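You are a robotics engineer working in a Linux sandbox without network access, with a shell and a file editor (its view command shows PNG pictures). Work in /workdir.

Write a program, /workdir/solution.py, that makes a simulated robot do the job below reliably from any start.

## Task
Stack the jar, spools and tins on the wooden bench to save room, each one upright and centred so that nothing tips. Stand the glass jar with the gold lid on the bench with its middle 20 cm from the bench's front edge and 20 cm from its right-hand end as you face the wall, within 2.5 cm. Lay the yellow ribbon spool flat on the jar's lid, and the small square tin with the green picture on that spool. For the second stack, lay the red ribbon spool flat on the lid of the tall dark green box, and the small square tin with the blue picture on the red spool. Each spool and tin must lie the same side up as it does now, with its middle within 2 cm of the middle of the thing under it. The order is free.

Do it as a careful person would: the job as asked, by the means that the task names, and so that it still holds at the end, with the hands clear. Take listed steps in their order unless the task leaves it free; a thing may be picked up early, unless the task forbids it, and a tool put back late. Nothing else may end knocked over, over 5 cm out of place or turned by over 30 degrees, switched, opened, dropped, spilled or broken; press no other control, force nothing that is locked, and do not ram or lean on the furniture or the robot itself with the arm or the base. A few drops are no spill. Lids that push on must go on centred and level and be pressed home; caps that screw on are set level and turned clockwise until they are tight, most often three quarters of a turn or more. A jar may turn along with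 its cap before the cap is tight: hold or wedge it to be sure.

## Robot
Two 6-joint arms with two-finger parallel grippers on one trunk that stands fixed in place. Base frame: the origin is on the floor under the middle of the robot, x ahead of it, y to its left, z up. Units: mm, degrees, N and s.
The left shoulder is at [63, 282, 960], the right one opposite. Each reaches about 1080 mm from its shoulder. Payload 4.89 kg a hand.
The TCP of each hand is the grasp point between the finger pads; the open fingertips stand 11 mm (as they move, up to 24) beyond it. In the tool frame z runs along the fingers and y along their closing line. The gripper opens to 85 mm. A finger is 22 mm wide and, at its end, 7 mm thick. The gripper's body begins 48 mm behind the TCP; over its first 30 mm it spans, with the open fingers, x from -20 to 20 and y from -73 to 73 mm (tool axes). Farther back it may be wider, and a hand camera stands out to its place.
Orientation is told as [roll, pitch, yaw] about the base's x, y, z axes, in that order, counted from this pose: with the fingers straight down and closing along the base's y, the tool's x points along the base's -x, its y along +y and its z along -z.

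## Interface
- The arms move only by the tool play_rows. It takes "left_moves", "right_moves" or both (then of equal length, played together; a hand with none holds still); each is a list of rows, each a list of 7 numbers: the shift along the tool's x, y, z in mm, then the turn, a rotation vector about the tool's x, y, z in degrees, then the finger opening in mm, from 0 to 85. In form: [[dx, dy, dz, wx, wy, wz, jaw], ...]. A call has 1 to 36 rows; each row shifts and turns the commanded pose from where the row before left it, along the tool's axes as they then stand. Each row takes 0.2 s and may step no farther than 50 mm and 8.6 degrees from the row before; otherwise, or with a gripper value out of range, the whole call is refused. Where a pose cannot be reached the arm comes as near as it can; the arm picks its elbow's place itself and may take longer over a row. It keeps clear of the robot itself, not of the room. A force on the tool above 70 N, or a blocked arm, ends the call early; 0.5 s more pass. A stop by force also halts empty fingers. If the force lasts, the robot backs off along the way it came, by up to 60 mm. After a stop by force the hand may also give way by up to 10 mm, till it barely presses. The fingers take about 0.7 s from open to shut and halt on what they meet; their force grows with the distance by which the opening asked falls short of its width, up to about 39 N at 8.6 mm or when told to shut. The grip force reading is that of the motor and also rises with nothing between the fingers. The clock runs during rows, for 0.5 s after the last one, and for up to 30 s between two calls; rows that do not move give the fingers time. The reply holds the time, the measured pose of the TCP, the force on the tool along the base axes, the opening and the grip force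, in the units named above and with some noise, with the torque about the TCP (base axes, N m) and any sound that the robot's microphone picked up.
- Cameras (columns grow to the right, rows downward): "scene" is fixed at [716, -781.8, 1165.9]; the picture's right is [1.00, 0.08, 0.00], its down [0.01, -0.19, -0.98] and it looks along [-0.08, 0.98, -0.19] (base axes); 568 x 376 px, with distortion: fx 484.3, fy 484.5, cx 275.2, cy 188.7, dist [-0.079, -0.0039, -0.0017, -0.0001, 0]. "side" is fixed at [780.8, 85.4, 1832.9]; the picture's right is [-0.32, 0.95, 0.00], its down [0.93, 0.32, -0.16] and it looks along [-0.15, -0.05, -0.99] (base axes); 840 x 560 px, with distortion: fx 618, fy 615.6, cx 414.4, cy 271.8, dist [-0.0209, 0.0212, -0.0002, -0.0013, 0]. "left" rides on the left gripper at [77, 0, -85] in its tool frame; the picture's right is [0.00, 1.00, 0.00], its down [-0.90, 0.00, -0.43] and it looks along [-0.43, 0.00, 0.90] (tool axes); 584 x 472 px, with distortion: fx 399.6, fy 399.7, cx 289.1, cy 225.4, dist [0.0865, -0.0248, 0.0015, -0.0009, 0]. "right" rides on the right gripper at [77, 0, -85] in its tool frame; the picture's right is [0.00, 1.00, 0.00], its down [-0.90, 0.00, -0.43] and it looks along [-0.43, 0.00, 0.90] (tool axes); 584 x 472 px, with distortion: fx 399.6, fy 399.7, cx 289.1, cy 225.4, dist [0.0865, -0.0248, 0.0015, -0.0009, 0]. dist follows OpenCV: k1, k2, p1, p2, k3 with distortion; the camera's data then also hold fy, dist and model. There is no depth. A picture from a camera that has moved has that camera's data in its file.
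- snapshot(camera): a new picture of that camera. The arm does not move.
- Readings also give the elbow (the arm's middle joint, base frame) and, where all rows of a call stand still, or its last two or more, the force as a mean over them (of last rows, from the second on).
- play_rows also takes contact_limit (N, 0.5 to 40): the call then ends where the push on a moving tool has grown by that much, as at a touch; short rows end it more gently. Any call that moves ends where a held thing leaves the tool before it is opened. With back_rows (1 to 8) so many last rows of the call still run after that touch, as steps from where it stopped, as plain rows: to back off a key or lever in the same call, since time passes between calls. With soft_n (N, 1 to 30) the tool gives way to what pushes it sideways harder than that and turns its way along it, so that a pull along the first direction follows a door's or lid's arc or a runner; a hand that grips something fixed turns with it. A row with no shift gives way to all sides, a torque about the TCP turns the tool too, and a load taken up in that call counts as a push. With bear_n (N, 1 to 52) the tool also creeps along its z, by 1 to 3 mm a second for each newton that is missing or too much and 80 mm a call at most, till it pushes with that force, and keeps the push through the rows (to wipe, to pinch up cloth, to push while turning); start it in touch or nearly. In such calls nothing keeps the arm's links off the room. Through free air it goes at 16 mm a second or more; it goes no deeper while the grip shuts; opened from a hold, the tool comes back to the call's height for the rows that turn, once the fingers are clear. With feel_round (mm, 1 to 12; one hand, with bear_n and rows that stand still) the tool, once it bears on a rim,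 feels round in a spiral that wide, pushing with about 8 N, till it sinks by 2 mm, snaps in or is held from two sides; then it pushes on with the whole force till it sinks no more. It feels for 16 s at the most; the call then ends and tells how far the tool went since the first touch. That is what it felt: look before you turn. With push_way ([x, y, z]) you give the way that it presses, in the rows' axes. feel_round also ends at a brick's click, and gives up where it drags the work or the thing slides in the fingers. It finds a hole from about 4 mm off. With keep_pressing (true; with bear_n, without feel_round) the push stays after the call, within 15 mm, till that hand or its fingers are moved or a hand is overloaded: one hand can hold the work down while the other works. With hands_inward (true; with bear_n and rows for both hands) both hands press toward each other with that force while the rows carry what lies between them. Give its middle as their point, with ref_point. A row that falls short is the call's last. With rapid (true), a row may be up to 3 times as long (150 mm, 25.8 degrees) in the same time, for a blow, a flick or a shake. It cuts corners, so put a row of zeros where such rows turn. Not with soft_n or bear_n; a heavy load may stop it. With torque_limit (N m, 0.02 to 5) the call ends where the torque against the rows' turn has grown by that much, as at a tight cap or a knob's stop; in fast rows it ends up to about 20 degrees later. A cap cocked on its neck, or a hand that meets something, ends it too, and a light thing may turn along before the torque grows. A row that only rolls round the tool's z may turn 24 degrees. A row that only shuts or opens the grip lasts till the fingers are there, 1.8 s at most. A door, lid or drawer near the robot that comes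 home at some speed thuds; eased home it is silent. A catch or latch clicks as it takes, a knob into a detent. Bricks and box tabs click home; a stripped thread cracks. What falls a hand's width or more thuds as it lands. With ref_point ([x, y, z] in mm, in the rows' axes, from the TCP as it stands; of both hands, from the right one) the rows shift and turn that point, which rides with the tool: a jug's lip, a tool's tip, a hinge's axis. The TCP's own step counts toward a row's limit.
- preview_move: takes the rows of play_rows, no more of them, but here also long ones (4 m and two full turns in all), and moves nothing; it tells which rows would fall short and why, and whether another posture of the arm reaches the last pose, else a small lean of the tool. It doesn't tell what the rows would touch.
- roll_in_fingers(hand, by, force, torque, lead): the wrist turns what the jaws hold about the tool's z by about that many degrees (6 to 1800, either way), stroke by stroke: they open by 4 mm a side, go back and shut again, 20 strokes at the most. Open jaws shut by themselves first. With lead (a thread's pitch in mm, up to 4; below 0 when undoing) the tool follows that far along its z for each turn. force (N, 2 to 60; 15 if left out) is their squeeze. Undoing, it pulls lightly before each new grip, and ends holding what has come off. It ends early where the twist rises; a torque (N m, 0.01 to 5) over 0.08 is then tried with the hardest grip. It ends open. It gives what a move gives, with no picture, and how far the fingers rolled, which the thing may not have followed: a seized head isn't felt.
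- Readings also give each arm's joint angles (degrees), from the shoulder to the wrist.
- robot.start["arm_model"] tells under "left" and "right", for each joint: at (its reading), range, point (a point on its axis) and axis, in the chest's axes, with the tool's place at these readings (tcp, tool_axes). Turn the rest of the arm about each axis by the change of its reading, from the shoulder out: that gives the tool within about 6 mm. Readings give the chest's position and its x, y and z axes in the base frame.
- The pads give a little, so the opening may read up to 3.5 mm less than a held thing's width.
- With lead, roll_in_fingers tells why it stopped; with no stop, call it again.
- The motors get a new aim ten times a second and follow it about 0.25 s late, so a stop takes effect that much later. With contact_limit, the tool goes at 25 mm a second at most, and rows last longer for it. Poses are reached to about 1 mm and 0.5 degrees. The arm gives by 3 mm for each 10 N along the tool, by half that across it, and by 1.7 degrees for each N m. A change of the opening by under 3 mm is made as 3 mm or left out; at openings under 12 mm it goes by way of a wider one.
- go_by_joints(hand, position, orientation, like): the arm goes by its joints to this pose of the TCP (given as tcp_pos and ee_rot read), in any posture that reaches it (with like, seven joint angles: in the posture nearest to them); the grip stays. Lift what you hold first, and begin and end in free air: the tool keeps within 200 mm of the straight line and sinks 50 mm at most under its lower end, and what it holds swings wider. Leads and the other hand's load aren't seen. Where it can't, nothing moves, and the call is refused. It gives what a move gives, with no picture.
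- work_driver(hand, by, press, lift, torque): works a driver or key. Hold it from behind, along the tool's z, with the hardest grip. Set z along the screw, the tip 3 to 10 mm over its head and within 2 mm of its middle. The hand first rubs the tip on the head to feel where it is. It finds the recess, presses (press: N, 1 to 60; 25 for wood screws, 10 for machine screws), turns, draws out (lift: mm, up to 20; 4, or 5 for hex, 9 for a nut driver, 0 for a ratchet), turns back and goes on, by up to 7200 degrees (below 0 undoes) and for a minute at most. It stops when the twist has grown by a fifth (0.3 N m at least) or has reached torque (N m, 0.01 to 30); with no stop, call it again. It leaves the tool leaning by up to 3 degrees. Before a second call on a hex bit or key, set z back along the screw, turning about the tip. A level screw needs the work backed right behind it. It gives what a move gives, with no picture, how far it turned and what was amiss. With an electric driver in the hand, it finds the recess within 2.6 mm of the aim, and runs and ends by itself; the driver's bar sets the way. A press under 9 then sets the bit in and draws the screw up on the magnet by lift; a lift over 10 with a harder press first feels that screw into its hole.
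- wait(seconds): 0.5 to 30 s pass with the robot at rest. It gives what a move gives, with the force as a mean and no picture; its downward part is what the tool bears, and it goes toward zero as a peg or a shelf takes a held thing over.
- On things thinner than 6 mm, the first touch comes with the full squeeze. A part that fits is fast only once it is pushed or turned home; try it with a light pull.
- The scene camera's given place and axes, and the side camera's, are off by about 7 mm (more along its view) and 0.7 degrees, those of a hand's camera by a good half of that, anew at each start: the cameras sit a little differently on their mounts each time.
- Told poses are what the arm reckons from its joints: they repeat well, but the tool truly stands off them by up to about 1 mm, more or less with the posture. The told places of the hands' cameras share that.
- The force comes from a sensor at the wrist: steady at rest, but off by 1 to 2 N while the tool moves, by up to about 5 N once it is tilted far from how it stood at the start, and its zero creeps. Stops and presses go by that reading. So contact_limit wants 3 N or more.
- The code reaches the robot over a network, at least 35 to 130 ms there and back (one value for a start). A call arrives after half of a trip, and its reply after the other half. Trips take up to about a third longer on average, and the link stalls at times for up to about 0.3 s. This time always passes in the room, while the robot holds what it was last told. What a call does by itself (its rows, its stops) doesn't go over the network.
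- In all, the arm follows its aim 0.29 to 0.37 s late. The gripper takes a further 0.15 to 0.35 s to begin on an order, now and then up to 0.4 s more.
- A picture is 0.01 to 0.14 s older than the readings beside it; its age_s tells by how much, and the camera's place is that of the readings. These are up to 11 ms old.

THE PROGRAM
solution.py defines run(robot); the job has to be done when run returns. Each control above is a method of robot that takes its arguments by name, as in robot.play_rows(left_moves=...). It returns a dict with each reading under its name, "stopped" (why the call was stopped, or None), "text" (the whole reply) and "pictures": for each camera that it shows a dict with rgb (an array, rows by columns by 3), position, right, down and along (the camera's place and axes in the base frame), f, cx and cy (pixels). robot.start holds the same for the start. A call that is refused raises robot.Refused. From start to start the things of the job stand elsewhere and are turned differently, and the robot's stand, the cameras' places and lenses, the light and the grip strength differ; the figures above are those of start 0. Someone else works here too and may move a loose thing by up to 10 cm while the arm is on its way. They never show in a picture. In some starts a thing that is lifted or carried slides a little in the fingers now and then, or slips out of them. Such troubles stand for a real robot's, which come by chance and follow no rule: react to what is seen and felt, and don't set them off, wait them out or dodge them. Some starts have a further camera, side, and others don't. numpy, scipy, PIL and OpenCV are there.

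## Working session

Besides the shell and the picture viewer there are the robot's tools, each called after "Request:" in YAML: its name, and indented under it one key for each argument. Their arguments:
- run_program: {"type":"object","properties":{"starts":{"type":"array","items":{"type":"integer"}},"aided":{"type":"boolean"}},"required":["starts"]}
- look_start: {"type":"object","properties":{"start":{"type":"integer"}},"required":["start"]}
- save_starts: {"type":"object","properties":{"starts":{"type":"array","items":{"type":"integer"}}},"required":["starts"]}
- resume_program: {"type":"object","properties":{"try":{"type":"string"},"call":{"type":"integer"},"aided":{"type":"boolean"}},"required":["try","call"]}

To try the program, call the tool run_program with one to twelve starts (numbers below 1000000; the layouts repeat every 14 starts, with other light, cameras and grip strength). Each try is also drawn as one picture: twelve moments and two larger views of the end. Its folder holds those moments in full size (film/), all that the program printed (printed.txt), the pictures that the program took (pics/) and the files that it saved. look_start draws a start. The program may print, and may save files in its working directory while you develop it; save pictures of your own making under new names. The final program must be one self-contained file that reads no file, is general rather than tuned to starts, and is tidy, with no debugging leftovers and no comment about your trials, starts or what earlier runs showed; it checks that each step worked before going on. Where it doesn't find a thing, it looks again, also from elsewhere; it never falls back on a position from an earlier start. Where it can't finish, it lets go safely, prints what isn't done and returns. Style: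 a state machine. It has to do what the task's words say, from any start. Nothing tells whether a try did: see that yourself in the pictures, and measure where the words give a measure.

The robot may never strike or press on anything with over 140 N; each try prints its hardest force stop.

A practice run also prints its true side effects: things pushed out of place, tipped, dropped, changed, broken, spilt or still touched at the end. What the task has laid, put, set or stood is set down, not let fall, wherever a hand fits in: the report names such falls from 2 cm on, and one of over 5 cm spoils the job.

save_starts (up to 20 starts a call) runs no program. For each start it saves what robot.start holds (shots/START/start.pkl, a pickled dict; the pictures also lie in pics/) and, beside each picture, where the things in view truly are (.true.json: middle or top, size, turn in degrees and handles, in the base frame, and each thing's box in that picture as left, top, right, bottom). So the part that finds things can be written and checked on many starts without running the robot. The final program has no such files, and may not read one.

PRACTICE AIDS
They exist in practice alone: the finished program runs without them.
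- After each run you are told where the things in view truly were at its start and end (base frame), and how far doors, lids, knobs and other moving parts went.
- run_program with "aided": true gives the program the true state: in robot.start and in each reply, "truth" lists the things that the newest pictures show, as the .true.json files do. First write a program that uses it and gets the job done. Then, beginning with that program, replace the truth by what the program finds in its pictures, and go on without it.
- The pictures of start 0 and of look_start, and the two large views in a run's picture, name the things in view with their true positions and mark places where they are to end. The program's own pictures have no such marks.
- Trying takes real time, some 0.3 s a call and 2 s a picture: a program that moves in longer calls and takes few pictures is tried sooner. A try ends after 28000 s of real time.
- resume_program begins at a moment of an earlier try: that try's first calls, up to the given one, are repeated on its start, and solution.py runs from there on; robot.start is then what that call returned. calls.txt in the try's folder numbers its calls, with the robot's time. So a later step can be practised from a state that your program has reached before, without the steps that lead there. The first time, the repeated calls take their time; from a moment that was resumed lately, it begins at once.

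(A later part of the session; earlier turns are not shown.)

Request:
run_program:
  starts: [1070,1004,1047,1019,1089,1093,1082,1099,1032,1005,1040,1029]

```text
start 1070: the program ran to its end; ended at 235 s after 113 calls; force stops 0; side effects: none; picture: runs/021_start1070/film.png
truly, at the start (base frame, mm): tack jar middle [800.0, 100.0, 894.0], turned -180.0 degrees; wrapping bench top [1065.0, 370.0, 850.0], turned -180.0 degrees; ribbon spool middle [708.0, 59.0, 864.0], turned -70.0 degrees; pill box middle [893.0, -101.0, 855.0], turned -90.0 degrees; ribbon spool middle [712.0, 194.0, 864.0], turned 79.0 degrees; candle box lid middle [920.0, 170.0, 949.0], turned -180.0 degrees; pill box middle [839.0, 311.0, 855.0], turned -18.0 degrees; ribbon spool middle [770.0, 400.0, 864.0], turned -180.0 degrees; lid middle [800.0, 100.0, 934.0], turned 180.0 degrees; blue pill box lid middle [839.0, 311.0, 863.0], turned to -0.0 degrees (shut 0.0, open 115.0); spare tack middle [787.0, 87.0, 861.0], turned -177.0 degrees; spare tack middle [803.0, 93.0, 861.0], turned 40.0 degrees; spare tack middle [819.0, 100.0, 861.0], turned -84.0 degrees; spare tack middle [800.0, 82.0, 861.0], turned -146.0 degrees; spare tack middle [813.0, 87.0, 861.0], turned -115.0 degrees
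truly, at the end (base frame, mm): tack jar middle [867.0, -227.0, 894.0], turned 157.0 degrees; wrapping bench top [1065.0, 370.0, 850.0], turned -180.0 degrees; ribbon spool middle [868.0, -227.0, 955.0], turned -92.0 degrees; pill box middle [867.0, -226.0, 975.0], turned -86.0 degrees; ribbon spool middle [920.0, 170.0, 973.0], turned 79.0 degrees; candle box lid middle [920.0, 170.0, 949.0], turned 180.0 degrees; pill box middle [919.0, 171.0, 992.0], turned -8.0 degrees; ribbon spool middle [770.0, 400.0, 864.0], turned -180.0 degrees
truly, parts that move: blue pill box lid turns from 0 (shut) to 115 (open) degrees: -0 at the start, -0 to 0.1 on the way, -0 at the end; green pill box lid turns from 0 (shut) to 115 (open) degrees: -0 at the start, -0 to -0 on the way, -0 at the end; tool drawer slides from 0 (shut) to 360 (open) mm: 0 at the start, 0 to 0 on the way, 0 at the end; pink mirror compact lid turns from 0 (shut) to 115 (open) degrees: -0 at the start, -0 to -0 on the way, -0 at the end; turntable switch turns from -10 (shut) to 10 (open) degrees: -10 at the start, -10 to -10 on the way, -10 at the end; brass frame pin slides from 0 (shut) to 8 (open) mm: 0 at the start, 0 to 0 on the way, 0 at the end; hanger plate slides from 0 (shut) to 8 (open) mm: -0 at the start, -0 to -0 on the way, -0 at the end; black nail slides from 0 (shut) to 21 (open) mm: 0 at the start, 0 to 0 on the way, 0 at the end
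t=235.2 grasp>choose(green ti) carry>check_g(green ti) check_grip>choose(green ti) search>choose(green ti)

start 1004: the program ran to its end; ended at 198 s after 92 calls; force stops 0; side effects: none; picture: runs/021_start1004/film.png
truly, at the start (base frame, mm): tack jar middle [800.0, 50.0, 894.0], turned -180.0 degrees; wrapping bench top [1065.0, 320.0, 850.0], turned -180.0 degrees; ribbon spool middle [791.0, -113.0, 864.0], turned 99.0 degrees; pill box middle [883.0, 24.0, 855.0], turned -159.0 degrees; ribbon spool middle [705.0, 180.0, 864.0], turned -64.0 degrees; candle box lid middle [920.0, 120.0, 949.0], turned -180.0 degrees; pill box middle [909.0, 325.0, 855.0], turned 175.0 degrees; ribbon spool middle [770.0, 350.0, 864.0], turned -180.0 degrees
truly, at the end (base frame, mm): tack jar middle [864.0, -280.0, 894.0], turned 156.0 degrees; wrapping bench top [1065.0, 320.0, 850.0], turned -180.0 degrees; ribbon spool middle [865.0, -280.0, 955.0], turned 87.0 degrees; pill box middle [861.0, -280.0, 975.0], turned -180.0 degrees; ribbon spool middle [920.0, 120.0, 973.0], turned -65.0 degrees; candle box lid middle [920.0, 120.0, 949.0], turned 180.0 degrees; pill box middle [920.0, 120.0, 992.0], turned 169.0 degrees; ribbon spool middle [770.0, 350.0, 864.0], turned -180.0 degrees
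truly, parts that move: green pill box lid turns from 0 (shut) to 115 (open) degrees: -0 at the start, -0 to -0 on the way, -0 at the end; blue pill box lid turns from 0 (shut) to 115 (open) degrees: -0 at the start, -0 to 0.1 on the way, -0 at the end; tool drawer slides from 0 (shut) to 360 (open) mm: 0 at the start, 0 to 0 on the way, 0 at the end; pink mirror compact lid turns from 0 (shut) to 115 (open) degrees: -0 at the start, -0 to -0 on the way, -0 at the end; turntable switch turns from -10 (shut) to 10 (open) degrees: -10 at the start, -10 to -10 on the way, -10 at the end; hanger plate slides from 0 (shut) to 8 (open) mm: -0 at the start, -0 to -0 on the way, -0 at the end; steel frame pin slides from 0 (shut) to 8 (open) mm: 0 at the start, 0 to 0 on the way, 0 at the end; brass frame pin slides from 0 (shut) to 8 (open) mm: 0 at the start, 0 to 0 on the way, 0 at the end
t=197.7

start 1047: the program ran to its end; ended at 187 s after 92 calls; force stops 0; side effects: none; picture: runs/021_start1047/film.png
truly, at the start (base frame, mm): tack jar middle [824.0, -20.0, 894.0], turned 164.0 degrees; wrapping bench top [1015.0, 270.0, 850.0], turned 180.0 degrees; ribbon spool middle [723.0, -205.0, 864.0], turned 170.0 degrees; pill box middle [874.0, -213.0, 855.0], turned 166.0 degrees; ribbon spool middle [662.0, 183.0, 864.0], turned -126.0 degrees; candle box lid middle [870.0, 70.0, 949.0], turned 180.0 degrees; pill box middle [840.0, 139.0, 855.0], turned 94.0 degrees; lid middle [824.0, -20.0, 934.0], turned 164.0 degrees; spare tack middle [819.0, -38.0, 861.0], turned -162.0 degrees; green pill box lid middle [874.0, -213.0, 865.0], turned to -0.0 degrees (shut 0.0, open 115.0); spare tack middle [825.0, -28.0, 861.0], turned 24.0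 degrees; spare tack middle [833.0, -36.0, 861.0], turned -131.0 degrees
truly, at the end (base frame, mm): tack jar middle [815.0, -328.0, 894.0], turned 128.0 degrees; wrapping bench top [1015.0, 270.0, 850.0], turned 180.0 degrees; ribbon spool middle [815.0, -328.0, 955.0], turned 160.0 degrees; pill box middle [816.0, -328.0, 975.0], turned 177.0 degrees; ribbon spool middle [871.0, 70.0, 973.0], turned -132.0 degrees; candle box lid middle [870.0, 70.0, 949.0], turned 180.0 degrees; pill box middle [871.0, 70.0, 992.0], turned 165.0 degrees; green pill box lid middle [816.0, -328.0, 984.0], turned to -0.0 degrees (shut 0.0, open 115.0); ribbon spool middle [720.0, 300.0, 864.0], turned 180.0 degrees; lid middle [815.0, -328.0, 934.0], turned 128.0 degrees
truly, parts that move: green pill box lid turns from 0 (shut) to 115 (open) degrees: -0 at the start, -0 to -0 on the way, -0 at the end; blue pill box lid turns from 0 (shut) to 115 (open) degrees: -0 at the start, -0 to -0 on the way, -0 at the end; pink mirror compact lid turns from 0 (shut) to 115 (open) degrees: -0 at the start, -0 to -0 on the way, -0 at the end; tool drawer slides from 0 (shut) to 360 (open) mm: 0 at the start, 0 to 0 on the way, 0 at the end; turntable switch turns from -10 (shut) to 10 (open) degrees: -10 at the start, -10 to -10 on the way, -10 at the end; hanger plate slides from 0 (shut) to 8 (open) mm: -0 at the start, -0 to -0 on the way, -0 at the end; black nail slides from 0 (shut) to 21 (open) mm: 0 at the start, 0 to 0 on the way, 0 at the end; brass nail slides from 0 (shut) to 15 (open) mm: 0 at the start, 0 to 0 on the way, 0 at the end
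t=186.7

start 1019: the program ran to its end; ended at 193 s after 93 calls; force stops 0; side effects: none; picture: runs/021_start1019/film.png
truly, at the start (base frame, mm): tack jar middle [824.0, -20.0, 894.0], turned 164.0 degrees; wrapping bench top [1015.0, 270.0, 850.0], turned 180.0 degrees; ribbon spool middle [723.0, -205.0, 864.0], turned 170.0 degrees; pill box middle [874.0, -213.0, 855.0], turned 166.0 degrees; ribbon spool middle [662.0, 183.0, 864.0], turned -126.0 degrees; candle box lid middle [870.0, 70.0, 949.0], turned 180.0 degrees; pill box middle [840.0, 139.0, 855.0], turned 94.0 degrees; ribbon spool middle [720.0, 300.0, 864.0], turned 180.0 degrees; lid middle [824.0, -20.0, 934.0], turned 164.0 degrees; green pill box lid middle [874.0, -213.0, 865.0], turned to -0.0 degrees (shut 0.0, open 115.0)
truly, at the end (base frame, mm): tack jar middle [817.0, -328.0, 894.0], turned 128.0 degrees; wrapping bench top [1015.0, 270.0, 850.0], turned 180.0 degrees; ribbon spool middle [818.0, -328.0, 955.0], turned 160.0 degrees; pill box middle [818.0, -328.0, 975.0], turned 177.0 degrees; ribbon spool middle [870.0, 70.0, 973.0], turned -132.0 degrees; candle box lid middle [870.0, 70.0, 949.0], turned 180.0 degrees; pill box middle [870.0, 70.0, 992.0], turned 165.0 degrees; green pill box lid middle [817.0, -328.0, 984.0], turned to 0.0 degrees (shut 0.0, open 115.0); ribbon spool middle [720.0, 300.0, 864.0], turned 180.0 degrees; lid middle [817.0, -328.0, 934.0], turned 128.0 degrees
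truly, parts that move: green pill box lid turns from 0 (shut) to 115 (open) degrees: -0 at the start, -0 to -0 on the way, 0 at the end; blue pill box lid turns from 0 (shut) to 115 (open) degrees: -0 at the start, -0 to -0 on the way, -0 at the end; pink mirror compact lid turns from 0 (shut) to 115 (open) degrees: -0 at the start, -0 to -0 on the way, -0 at the end; tool drawer slides from 0 (shut) to 360 (open) mm: 0 at the start, 0 to 0 on the way, 0 at the end; turntable switch turns from -10 (shut) to 10 (open) degrees: -10 at the start, -10 to -10 on the way, -10 at the end; hanger plate slides from 0 (shut) to 8 (open) mm: -0 at the start, -0 to -0 on the way, -0 at the end; steel frame pin slides from 0 (shut) to 8 (open) mm: 0 at the start, 0 to 0 on the way, 0 at the end; black nail slides from 0 (shut) to 21 (open) mm: 0 at the start, 0 to 0 on the way, 0 at the end
t=192.8

start 1089: the program ran to its end; ended at 198 s after 94 calls; force stops 0; side effects: none; picture: runs/021_start1089/film.png
truly, at the start (base frame, mm): tack jar middle [824.0, -20.0, 894.0], turned 164.0 degrees; wrapping bench top [1015.0, 270.0, 850.0], turned 180.0 degrees; ribbon spool middle [723.0, -205.0, 864.0], turned 170.0 degrees; pill box middle [874.0, -213.0, 855.0], turned 166.0 degrees; ribbon spool middle [662.0, 183.0, 864.0], turned -126.0 degrees; candle box lid middle [870.0, 70.0, 949.0], turned 180.0 degrees; pill box middle [840.0, 139.0, 855.0], turned 94.0 degrees; ribbon spool middle [720.0, 300.0, 864.0], turned 180.0 degrees; blue pill box lid middle [840.0, 139.0, 863.0], turned to -0.0 degrees (shut 0.0, open 115.0); lid middle [824.0, -20.0, 934.0], turned 164.0 degrees; candle box middle [870.0, 70.0, 902.0], turned 180.0 degrees
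truly, at the end (base frame, mm): tack jar middle [819.0, -328.0, 894.0], turned 131.0 degrees; wrapping bench top [1015.0, 270.0, 850.0], turned 180.0 degrees; ribbon spool middle [819.0, -327.0, 955.0], turned 160.0 degrees; pill box middle [821.0, -326.0, 975.0], turned 177.0 degrees; ribbon spool middle [868.0, 70.0, 973.0], turned -138.0 degrees; candle box lid middle [870.0, 70.0, 949.0], turned 180.0 degrees; pill box middle [868.0, 71.0, 992.0], turned 165.0 degrees; green pill box lid middle [820.0, -326.0, 984.0], turned to -0.0 degrees (shut 0.0, open 115.0); ribbon spool middle [720.0, 300.0, 864.0], turned 180.0 degrees; lid middle [819.0, -328.0, 934.0], turned 131.0 degrees
truly, parts that move: blue pill box lid turns from 0 (shut) to 115 (open) degrees: -0 at the start, -0 to -0 on the way, -0 at the end; green pill box lid turns from 0 (shut) to 115 (open) degrees: -0 at the start, -0 to 0.3 on the way, -0 at the end; pink mirror compact lid turns from 0 (shut) to 115 (open) degrees: -0 at the start, -0 to -0 on the way, -0 at the end; tool drawer slides from 0 (shut) to 360 (open) mm: 0 at the start, 0 to 0 on the way, 0 at the end; turntable switch turns from -10 (shut) to 10 (open) degrees: -10 at the start, -10 to -10 on the way, -10 at the end; hanger plate slides from 0 (shut) to 8 (open) mm: -0 at the start, -0 to -0 on the way, -0 at the end; steel frame pin slides from 0 (shut) to 8 (open) mm: 0 at the start, 0 to 0 on the way, 0 at the end; black nail slides from 0 (shut) to 21 (open) mm: 0 at the start, 0 to 0 on the way, 0 at the end
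t=198.3

start 1093: the program ran to its end; ended at 201 s after 95 calls; force stops 0; side effects: none; picture: runs/021_start1093/film.png
truly, at the start (base frame, mm): tack jar middle [750.0, 100.0, 894.0], turned -180.0 degrees; wrapping bench top [1015.0, 370.0, 850.0], turned -180.0 degrees; ribbon spool middle [763.0, -93.0, 864.0], turned -90.0 degrees; pill box middle [843.0, 32.0, 855.0], turned 141.0 degrees; ribbon spool middle [876.0, 401.0, 864.0], turned 11.0 degrees; candle box lid middle [870.0, 170.0, 949.0], turned -180.0 degrees; pill box middle [773.0, 308.0, 855.0], turned -26.0 degrees; lid middle [750.0, 100.0, 934.0], turned 180.0 degrees; ribbon spool middle [720.0, 400.0, 864.0], turned -180.0 degrees; blue pill box lid middle [773.0, 308.0, 863.0], turned to -0.0 degrees (shut 0.0, open 115.0); spare tack middle [763.0, 87.0, 861.0], turned -115.0 degrees; green pill box lid middle [843.0, 32.0, 865.0], turned to -0.0 degrees (shut 0.0, open 115.0)
truly, at the end (base frame, mm): tack jar middle [818.0, -229.0, 894.0], turned 167.0 degrees; wrapping bench top [1015.0, 370.0, 850.0], turned -180.0 degrees; ribbon spool middle [817.0, -229.0, 955.0], turned -101.0 degrees; pill box middle [819.0, -230.0, 975.0], turned 94.0 degrees; ribbon spool middle [870.0, 170.0, 973.0], turned -5.0 degrees; candle box lid middle [870.0, 170.0, 949.0], turned -180.0 degrees; pill box middle [868.0, 170.0, 992.0], turned -8.0 degrees; ribbon spool middle [720.0, 400.0, 864.0], turned -180.0 degrees
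truly, parts that move: blue pill box lid turns from 0 (shut) to 115 (open) degrees: -0 at the start, -0 to -0 on the way, -0 at the end; green pill box lid turns from 0 (shut) to 115 (open) degrees: -0 at the start, -0 to -0 on the way, -0 at the end; pink mirror compact lid turns from 0 (shut) to 115 (open) degrees: -0 at the start, -0 to -0 on the way, -0 at the end; tool drawer slides from 0 (shut) to 360 (open) mm: 0 at the start, 0 to 0 on the way, 0 at the end; turntable switch turns from -10 (shut) to 10 (open) degrees: -10 at the start, -10 to -10 on the way, -10 at the end; black nail slides from 0 (shut) to 21 (open) mm: 0 at the start, 0 to 0 on the way, 0 at the end; hanger plate slides from 0 (shut) to 8 (open) mm: -0 at the start, -0 to -0 on the way, -0 at the end; brass nail slides from 0 (shut) to 15 (open) mm: 0 at the start, 0 to 0 on the way, 0 at the end
t=201.1

start 1082: the program ran to its end; ended at 192 s after 92 calls; force stops 0; side effects: none; picture: runs/021_start1082/film.png
truly, at the start (base frame, mm): tack jar middle [774.0, 3.0, 894.0], turned 92.0 degrees; wrapping bench top [1015.0, 270.0, 850.0], turned 180.0 degrees; ribbon spool middle [736.0, -226.0, 864.0], turned 112.0 degrees; pill box middle [843.0, -97.0, 855.0], turned -15.0 degrees; ribbon spool middle [772.0, 123.0, 864.0], turned 2.0 degrees; candle box lid middle [870.0, 70.0, 949.0], turned 180.0 degrees; pill box middle [873.0, 149.0, 855.0], turned 134.0 degrees; lid middle [774.0, 3.0, 934.0], turned 92.0 degrees; ribbon spool middle [720.0, 300.0, 864.0], turned 180.0 degrees; spare tack middle [761.0, -11.0, 861.0], turned 157.0 degrees; green pill box lid middle [843.0, -97.0, 865.0], turned to -0.0 degrees (shut 0.0, open 115.0); spare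 tack middle [775.0, -16.0, 861.0], turned -172.0 degrees; spare tack middle [756.0, 2.0, 861.0], turned 126.0 degrees; spare tack middle [767.0, 0.0, 861.0], turned -48.0 degrees; spare tack middle [777.0, -4.0, 861.0], turned -17.0 degrees; spare tack middle [760.0, 15.0, 861.0], turned 95.0 degrees
truly, at the end (base frame, mm): tack jar middle [814.0, -330.0, 894.0], turned 67.0 degrees; wrapping bench top [1015.0, 270.0, 850.0], turned 180.0 degrees; ribbon spool middle [815.0, -329.0, 955.0], turned 104.0 degrees; pill box middle [815.0, -329.0, 975.0], turned -3.0 degrees; ribbon spool middle [870.0, 70.0, 973.0], turned 0.0 degrees; candle box lid middle [870.0, 70.0, 949.0], turned 180.0 degrees; pill box middle [869.0, 70.0, 992.0], turned 165.0 degrees; green pill box lid middle [815.0, -329.0, 984.0], turned to -0.0 degrees (shut 0.0, open 115.0); ribbon spool middle [720.0, 300.0, 864.0], turned 180.0 degrees; lid middle [814.0, -330.0, 934.0], turned 67.0 degrees
truly, parts that move: green pill box lid turns from 0 (shut) to 115 (open) degrees: -0 at the start, -0 to -0 on the way, -0 at the end; blue pill box lid turns from 0 (shut) to 115 (open) degrees: -0 at the start, -0 to -0 on the way, 0 at the end; pink mirror compact lid turns from 0 (shut) to 115 (open) degrees: -0 at the start, -0 to -0 on the way, -0 at the end; tool drawer slides from 0 (shut) to 360 (open) mm: 0 at the start, 0 to 0 on the way, 0 at the end; black nail slides from 0 (shut) to 21 (open) mm: 0 at the start, 0 to 0 on the way, 0 at the end; hanger plate slides from 0 (shut) to 8 (open) mm: -0 at the start, -0 to -0 on the way, -0 at the end; steel frame pin slides from 0 (shut) to 8 (open) mm: 0 at the start, 0 to 0 on the way, 0 at the end; brass nail slides from 0 (shut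) to 15 (open) mm: 0 at the start, 0 to 0 on the way, 0 at the end
t=191.5

start 1099: the program ran to its end; ended at 198 s after 93 calls; force stops 0; side effects: none; picture: runs/021_start1099/film.png
truly, at the start (base frame, mm): tack jar middle [750.0, 50.0, 894.0], turned -180.0 degrees; wrapping bench top [1015.0, 320.0, 850.0], turned -180.0 degrees; ribbon spool middle [684.0, -131.0, 864.0], turned 43.0 degrees; pill box middle [850.0, -122.0, 855.0], turned -153.0 degrees; ribbon spool middle [702.0, 173.0, 864.0], turned -172.0 degrees; candle box lid middle [870.0, 120.0, 949.0], turned -180.0 degrees; pill box middle [806.0, 273.0, 855.0], turned -88.0 degrees; lid middle [750.0, 50.0, 934.0], turned 180.0 degrees; ribbon spool middle [720.0, 350.0, 864.0], turned -180.0 degrees; blue pill box lid middle [806.0, 273.0, 863.0], turned to -0.0 degrees (shut 0.0, open 115.0); spare tack middle [763.0, 37.0, 861.0], turned -115.0 degrees; green pill box lid middle [850.0, -122.0, 865.0], turned to -0.0 degrees (shut 0.0, open 115.0); candle box middle [870.0, 120.0, 902.0], turned -180.0 degrees
truly, at the end (base frame, mm): tack jar middle [814.0, -278.0, 894.0], turned 156.0 degrees; wrapping bench top [1015.0, 320.0, 850.0], turned -180.0 degrees; ribbon spool middle [814.0, -279.0, 955.0], turned 34.0 degrees; pill box middle [814.0, -279.0, 975.0], turned -179.0 degrees; ribbon spool middle [870.0, 120.0, 973.0], turned -174.0 degrees; candle box lid middle [870.0, 120.0, 949.0], turned -180.0 degrees; pill box middle [869.0, 120.0, 992.0], turned -12.0 degrees; ribbon spool middle [720.0, 350.0, 864.0], turned -180.0 degrees; green pill box lid middle [814.0, -279.0, 984.0], turned to -0.0 degrees (shut 0.0, open 115.0); lid middle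 [814.0, -278.0, 934.0], turned 156.0 degrees
truly, parts that move: blue pill box lid turns from 0 (shut) to 115 (open) degrees: -0 at the start, -0 to -0 on the way, -0 at the end; green pill box lid turns from 0 (shut) to 115 (open) degrees: -0 at the start, -0 to -0 on the way, -0 at the end; pink mirror compact lid turns from 0 (shut) to 115 (open) degrees: -0 at the start, -0 to -0 on the way, -0 at the end; tool drawer slides from 0 (shut) to 360 (open) mm: 0 at the start, 0 to 0 on the way, 0 at the end; turntable switch turns from -10 (shut) to 10 (open) degrees: -10 at the start, -10 to -10 on the way, -10 at the end; black nail slides from 0 (shut) to 21 (open) mm: 0 at the start, 0 to 0 on the way, 0 at the end; hanger plate slides from 0 (shut) to 8 (open) mm: -0 at the start, -0 to -0 on the way, -0 at the end; brass nail slides from 0 (shut) to 15 (open) mm: 0 at the start, 0 to 0 on the way, 0 at the end
t=197.5

start 1032: the program ran to its end; ended at 203 s after 92 calls; force stops 0; side effects: none; picture: runs/021_start1032/film.png
truly, at the start (base frame, mm): tack jar middle [800.0, 50.0, 894.0], turned 180.0 degrees; wrapping bench top [1065.0, 320.0, 850.0], turned 180.0 degrees; ribbon spool middle [791.0, -113.0, 864.0], turned 99.0 degrees; pill box middle [883.0, 24.0, 855.0], turned -159.0 degrees; ribbon spool middle [705.0, 180.0, 864.0], turned -64.0 degrees; candle box lid middle [920.0, 120.0, 949.0], turned 180.0 degrees; pill box middle [909.0, 325.0, 855.0], turned 174.0 degrees; lid middle [800.0, 50.0, 934.0], turned 180.0 degrees; ribbon spool middle [770.0, 350.0, 864.0], turned 180.0 degrees
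truly, at the end (base frame, mm): tack jar middle [865.0, -279.0, 894.0], turned 157.0 degrees; wrapping bench top [1065.0, 320.0, 850.0], turned 180.0 degrees; ribbon spool middle [864.0, -278.0, 955.0], turned 87.0 degrees; pill box middle [864.0, -277.0, 975.0], turned -180.0 degrees; ribbon spool middle [920.0, 119.0, 973.0], turned -66.0 degrees; candle box lid middle [920.0, 120.0, 949.0], turned 180.0 degrees; pill box middle [920.0, 119.0, 992.0], turned 169.0 degrees; ribbon spool middle [770.0, 350.0, 864.0], turned 180.0 degrees
truly, parts that move: blue pill box lid turns from 0 (shut) to 115 (open) degrees: -0 at the start, -0 to 0.1 on the way, -0 at the end; green pill box lid turns from 0 (shut) to 115 (open) degrees: -0 at the start, -0 to -0 on the way, -0 at the end; tool drawer slides from 0 (shut) to 360 (open) mm: 0 at the start, 0 to 0 on the way, 0 at the end; pink mirror compact lid turns from 0 (shut) to 115 (open) degrees: -0 at the start, -0 to -0 on the way, -0 at the end; turntable switch turns from -10 (shut) to 10 (open) degrees: -10 at the start, -10 to -10 on the way, -10 at the end; steel frame pin slides from 0 (shut) to 8 (open) mm: 0 at the start, 0 to 0 on the way, 0 at the end; hanger plate slides from 0 (shut) to 8 (open) mm: -0 at the start, -0 to -0 on the way, -0 at the end; brass frame pin slides from 0 (shut) to 8 (open) mm: 0 at the start, 0 to 0 on the way, 0 at the end
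t=202.5

start 1005: the program ran to its end; ended at 197 s after 94 calls; force stops 0; side effects: none; picture: runs/021_start1005/film.png
truly, at the start (base frame, mm): tack jar middle [824.0, -20.0, 894.0], turned 164.0 degrees; wrapping bench top [1015.0, 270.0, 850.0], turned 180.0 degrees; ribbon spool middle [723.0, -205.0, 864.0], turned 170.0 degrees; pill box middle [874.0, -213.0, 855.0], turned 166.0 degrees; ribbon spool middle [662.0, 183.0, 864.0], turned -126.0 degrees; candle box lid middle [870.0, 70.0, 949.0], turned 180.0 degrees; pill box middle [840.0, 139.0, 855.0], turned 94.0 degrees; ribbon spool middle [720.0, 300.0, 864.0], turned 180.0 degrees; lid middle [824.0, -20.0, 934.0], turned 164.0 degrees; green pill box lid middle [874.0, -213.0, 865.0], turned to -0.0 degrees (shut 0.0, open 115.0)
truly, at the end (base frame, mm): tack jar middle [816.0, -327.0, 894.0], turned 128.0 degrees; wrapping bench top [1015.0, 270.0, 850.0], turned 180.0 degrees; ribbon spool middle [816.0, -327.0, 955.0], turned 160.0 degrees; pill box middle [818.0, -327.0, 975.0], turned 177.0 degrees; ribbon spool middle [870.0, 70.0, 973.0], turned -132.0 degrees; candle box lid middle [870.0, 70.0, 949.0], turned 180.0 degrees; pill box middle [870.0, 69.0, 992.0], turned 165.0 degrees; green pill box lid middle [817.0, -327.0, 984.0], turned to -0.0 degrees (shut 0.0, open 115.0); ribbon spool middle [720.0, 300.0, 864.0], turned 180.0 degrees; lid middle [816.0, -327.0, 934.0], turned 128.0 degrees
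truly, parts that move: green pill box lid turns from 0 (shut) to 115 (open) degrees: -0 at the start, -0 to -0 on the way, -0 at the end; blue pill box lid turns from 0 (shut) to 115 (open) degrees: -0 at the start, -0 to -0 on the way, -0 at the end; pink mirror compact lid turns from 0 (shut) to 115 (open) degrees: -0 at the start, -0 to -0 on the way, -0 at the end; tool drawer slides from 0 (shut) to 360 (open) mm: 0 at the start, 0 to 0 on the way, 0 at the end; turntable switch turns from -10 (shut) to 10 (open) degrees: -10 at the start, -10 to -10 on the way, -10 at the end; hanger plate slides from 0 (shut) to 8 (open) mm: -0 at the start, -0 to -0 on the way, -0 at the end; steel frame pin slides from 0 (shut) to 8 (open) mm: 0 at the start, 0 to 0 on the way, 0 at the end; black nail slides from 0 (shut) to 21 (open) mm: 0 at the start, 0 to 0 on the way, 0 at the end
t=197.1

start 1040: the program ran to its end; ended at 193 s after 93 calls; force stops 0; side effects: none; picture: runs/021_start1040/film.png
truly, at the start (base frame, mm): tack jar middle [774.0, 3.0, 894.0], turned 92.0 degrees; wrapping bench top [1015.0, 270.0, 850.0], turned 180.0 degrees; ribbon spool middle [736.0, -226.0, 864.0], turned 112.0 degrees; pill box middle [843.0, -97.0, 855.0], turned -15.0 degrees; ribbon spool middle [772.0, 123.0, 864.0], turned 2.0 degrees; candle box lid middle [870.0, 70.0, 949.0], turned 180.0 degrees; pill box middle [873.0, 149.0, 855.0], turned 134.0 degrees; ribbon spool middle [720.0, 300.0, 864.0], turned 180.0 degrees; lid middle [774.0, 3.0, 934.0], turned 92.0 degrees; spare tack middle [760.0, 15.0, 861.0], turned 95.0 degrees; spare tack middle [756.0, 2.0, 861.0], turned 126.0 degrees; spare tack middle [767.0, 0.0, 861.0],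 turned -48.0 degrees; spare tack middle [761.0, -11.0, 861.0], turned 157.0 degrees; spare tack middle [781.0, 6.0, 861.0], turned -110.0 degrees; spare tack middle [777.0, -4.0, 861.0], turned -17.0 degrees; spare tack middle [775.0, -16.0, 861.0], turned -172.0 degrees
truly, at the end (base frame, mm): tack jar middle [817.0, -325.0, 894.0], turned 68.0 degrees; wrapping bench top [1015.0, 270.0, 850.0], turned 180.0 degrees; ribbon spool middle [818.0, -324.0, 955.0], turned 104.0 degrees; pill box middle [819.0, -323.0, 975.0], turned -3.0 degrees; ribbon spool middle [870.0, 70.0, 973.0], turned 0.0 degrees; candle box lid middle [870.0, 70.0, 949.0], turned 180.0 degrees; pill box middle [869.0, 71.0, 992.0], turned 165.0 degrees; green pill box lid middle [819.0, -323.0, 984.0], turned to -0.0 degrees (shut 0.0, open 115.0); ribbon spool middle [720.0, 300.0, 864.0], turned 180.0 degrees; lid middle [817.0, -325.0, 934.0], turned 68.0 degrees
truly, parts that move: green pill box lid turns from 0 (shut) to 115 (open) degrees: -0 at the start, -0 to -0 on the way, -0 at the end; blue pill box lid turns from 0 (shut) to 115 (open) degrees: -0 at the start, -0 to -0 on the way, -0 at the end; pink mirror compact lid turns from 0 (shut) to 115 (open) degrees: -0 at the start, -0 to -0 on the way, -0 at the end; tool drawer slides from 0 (shut) to 360 (open) mm: 0 at the start, 0 to 0 on the way, 0 at the end; black nail slides from 0 (shut) to 21 (open) mm: 0 at the start, 0 to 0 on the way, 0 at the end; hanger plate slides from 0 (shut) to 8 (open) mm: -0 at the start, -0 to -0 on the way, -0 at the end; steel frame pin slides from 0 (shut) to 8 (open) mm: 0 at the start, 0 to 0 on the way, 0 at the end; brass nail slides from 0 (shut) to 15 (open) mm: 0 at the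 start, 0 to 0 on the way, 0 at the end
t=193.1

start 1029: the program ran to its end; ended at 197 s after 92 calls; force stops 0; side effects: none; picture: runs/021_start1029/film.png
truly, at the start (base frame, mm): tack jar middle [750.0, 50.0, 894.0], turned 180.0 degrees; wrapping bench top [1015.0, 320.0, 850.0], turned 180.0 degrees; ribbon spool middle [684.0, -131.0, 864.0], turned 43.0 degrees; pill box middle [850.0, -122.0, 855.0], turned -153.0 degrees; ribbon spool middle [702.0, 173.0, 864.0], turned -172.0 degrees; candle box lid middle [870.0, 120.0, 949.0], turned 180.0 degrees; pill box middle [806.0, 273.0, 855.0], turned -88.0 degrees; ribbon spool middle [720.0, 350.0, 864.0], turned 180.0 degrees; lid middle [750.0, 50.0, 934.0], turned 180.0 degrees; blue pill box lid middle [806.0, 272.0, 863.0], turned to -0.0 degrees (shut 0.0, open 115.0)
truly, at the end (base frame, mm): tack jar middle [815.0, -279.0, 894.0], turned 156.0 degrees; wrapping bench top [1015.0, 320.0, 850.0], turned 180.0 degrees; ribbon spool middle [815.0, -279.0, 955.0], turned 31.0 degrees; pill box middle [816.0, -279.0, 975.0], turned -179.0 degrees; ribbon spool middle [870.0, 120.0, 973.0], turned -174.0 degrees; candle box lid middle [870.0, 120.0, 949.0], turned 180.0 degrees; pill box middle [869.0, 120.0, 992.0], turned -11.0 degrees; ribbon spool middle [720.0, 350.0, 864.0], turned 180.0 degrees; green pill box lid middle [816.0, -279.0, 984.0], turned to -0.0 degrees (shut 0.0, open 115.0); lid middle [815.0, -279.0, 934.0], turned 156.0 degrees
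truly, parts that move: blue pill box lid turns from 0 (shut) to 115 (open) degrees: -0 at the start, -0 to -0 on the way, 0 at the end; green pill box lid turns from 0 (shut) to 115 (open) degrees: -0 at the start, -0 to -0 on the way, -0 at the end; pink mirror compact lid turns from 0 (shut) to 115 (open) degrees: -0 at the start, -0 to -0 on the way, -0 at the end; tool drawer slides from 0 (shut) to 360 (open) mm: 0 at the start, 0 to 0 on the way, 0 at the end; turntable switch turns from -10 (shut) to 10 (open) degrees: -10 at the start, -10 to -10 on the way, -10 at the end; black nail slides from 0 (shut) to 21 (open) mm: 0 at the start, 0 to 0 on the way, 0 at the end; hanger plate slides from 0 (shut) to 8 (open) mm: -0 at the start, -0 to -0 on the way, -0 at the end; brass nail slides from 0 (shut) to 15 (open) mm: 0 at the start, 0 to 0 on the way, 0 at the end
t=197.2
```

```bash
cd /workdir && ls runs | sed 's/_start.*//' | sort | uniq -c | tr '\n' ' '; echo; for d in runs/0{07,10,14,15,21}_*; do l=$(tail -1 $d/printed.txt | cut -d' ' -f2-); case "$l" in t=*) ;; *) echo "$d $l";; esac; done; grep -l "left the tool" runs/*/log.txt runs/*/printed.txt 2>/dev/null | tr '\n' ' '
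```

```text
      1 002       1 003       2 004      12 005       2 006      12 007       2 009      12 010       3 011       2 012       2 013      12 014       1 015      12 021 
runs/007_start100 carry>check_g(blue tin) check_grip>choose(blue tin) search>choose(blue tin)
runs/007_start101 carry>check_g(red spoo) check_grip>choose(red spoo) search>choose(red spoo)
runs/007_start103 grasp>choose(blue tin) approach>choose(blue tin)
runs/007_start105 approach>choose(blue tin) search>choose(blue tin) approach>choose(blue tin) search>choose(blue tin) approach>choose(blue tin) search>choose(blue tin) approach>choose(blue tin) search>choose(blue tin) approach>choose(blue tin) search>choose(blue tin) approach>choose(blue tin) search>choose(blue tin) approach>choose(blue tin) search>choose(blue tin) approach>choose(blue tin) search>choose(blue tin) search>choose(blue tin)
runs/007_start107 grasp>choose(green ti)
runs/007_start108 approach>choose(jar) search>choose(jar)
runs/007_start109 grasp>choose(green ti) approach>choose(green ti)
runs/007_start110 carry>check_g(blue tin) check_grip>choose(blue tin) search>choose(blue tin)
runs/007_start111 approach>choose(blue tin) search>choose(blue tin)
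runs/010_start124 grasp>choose(green ti) approach>choose(green ti)
runs/010_start132 grasp>choose(blue tin)
runs/014_start137 carry>check_g(green ti) check_grip>choose(green ti) search>choose(green ti)
runs/014_start139 approach>choose(jar) search>choose(jar) approach>choose(jar) search>choose(jar) approach>choose(jar) search>choose(jar) approach>choose(jar) search>choose(jar) approach>choose(jar) search>choose(jar) approach>choose(jar) search>choose(jar) approach>choose(jar) search>choose(jar) approach>choose(jar) search>choose(jar) approach>choose(jar) search>choose(jar) approach>choose(jar) search>choose(jar) approach>choose(jar) search>choose(jar) approach>choose(jar) search>choose(jar) approach>choose(jar) search>choose(jar) approach>choose(jar) search>choose(jar) approach>choose(jar) search>choose(jar) approach>choose(jar) search>choose(jar) approach>choose(jar) search>choose(jar) approach>choose(jar) search>choose(jar) approach>choose(jar) search>choose(jar) approach>choose(jar) search>choose(jar)
runs/014_start141 grasp>choose(blue tin)
runs/014_start144 grasp>choose(green ti) carry>check_g(blue tin) check_grip>choose(blue tin) search>choose(blue tin)
runs/014_start146 grasp>choose(blue tin)
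runs/014_start147 carry>check_g(blue tin) check_grip>choose(blue tin) search>choose(blue tin) carry>check_g(blue tin) check_grip>choose(blue tin) search>choose(blue tin)
runs/015_start139 grasp>choose(blue tin)
runs/021_start1070 grasp>choose(green ti) carry>check_g(green ti) check_grip>choose(green ti) search>choose(green ti)
runs/005_start12/log.txt runs/005_start13/log.txt runs/005_start9/log.txt runs/007_start100/log.txt runs/007_start101/log.txt runs/007_start110/log.txt runs/009_start113/log.txt runs/011_start1/log.txt runs/012_start9/log.txt runs/013_start8/log.txt runs/014_start137/log.txt runs/014_start144/log.txt runs/014_start147/log.txt runs/021_start1070/log.txt 
```

```bash
cd /workdir && ls runs | grep -E "start(1|[0-9]|1[0-9])$" | tr '\n' ' '; echo; ls runs/005_start13 2>/dev/null; grep -n "left the tool" -B3 -A3 runs/005_start13/*.txt | head -40
```

```text
002_start0 003_start0 004_start0 004_start1 005_start10 005_start11 005_start12 005_start13 005_start2 005_start3 005_start4 005_start5 005_start6 005_start7 005_start8 005_start9 006_start0 006_start9 011_start0 011_start1 011_start2 012_start5 012_start9 013_start5 013_start8 
calls.txt
film
film.png
log.txt
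pics
printed.txt
shots.pkl
solution.py
runs/005_start13/log.txt-2-  at        t20.6 gap 80.4 F [-0.1, 0.2, 1.3] rel [ 0.1 -0.1 13.9] c [766.0, 14.0, 894.0] tilt 0 yaw 1.0  []
runs/005_start13/log.txt-3-  shut      t22.7 gap 62.9 F [-0.5, 0.4, 1.1] rel [-0.1 -0.2 13.8] c [766.0, 14.0, 894.0] tilt 0 yaw 1.0  []
runs/005_start13/log.txt-4-  lifted    t23.9 gap 62.9 F [0.1, 0.8, -1.3] rel [-0.1 -0.4 14.4] c [766.0, 14.0, 909.0] tilt 0 yaw 1.0  []
runs/005_start13/log.txt:5:  carried   t26.9 gap 6.5 F [0.2, 0.3, 0.9] rel [-70.9  47.2  71.6] c [853.0, -86.0, 881.0] tilt 90 yaw 87.0 stopped in row 11 (right hand): the held thing left the tool; the commanded pose is now the measured one []
runs/005_start13/log.txt-6-   LOST
runs/005_start13/log.txt-7-  lost      t28.7 gap 85.2 F [-0.9, 0.5, 0.6] rel [-71.1  45.4 198.5] c [853.0, -87.0, 881.0] tilt 91 yaw 88.0  []
runs/005_start13/log.txt-8-jar right Pose(at=array([853., -87., 899.]), yaw=np.float64(13.821104615609501), tilt=8) Pose(at=array([ 820., -330.,  908.]), yaw=np.float64(-3.324204369302155), tilt=8) 80
```

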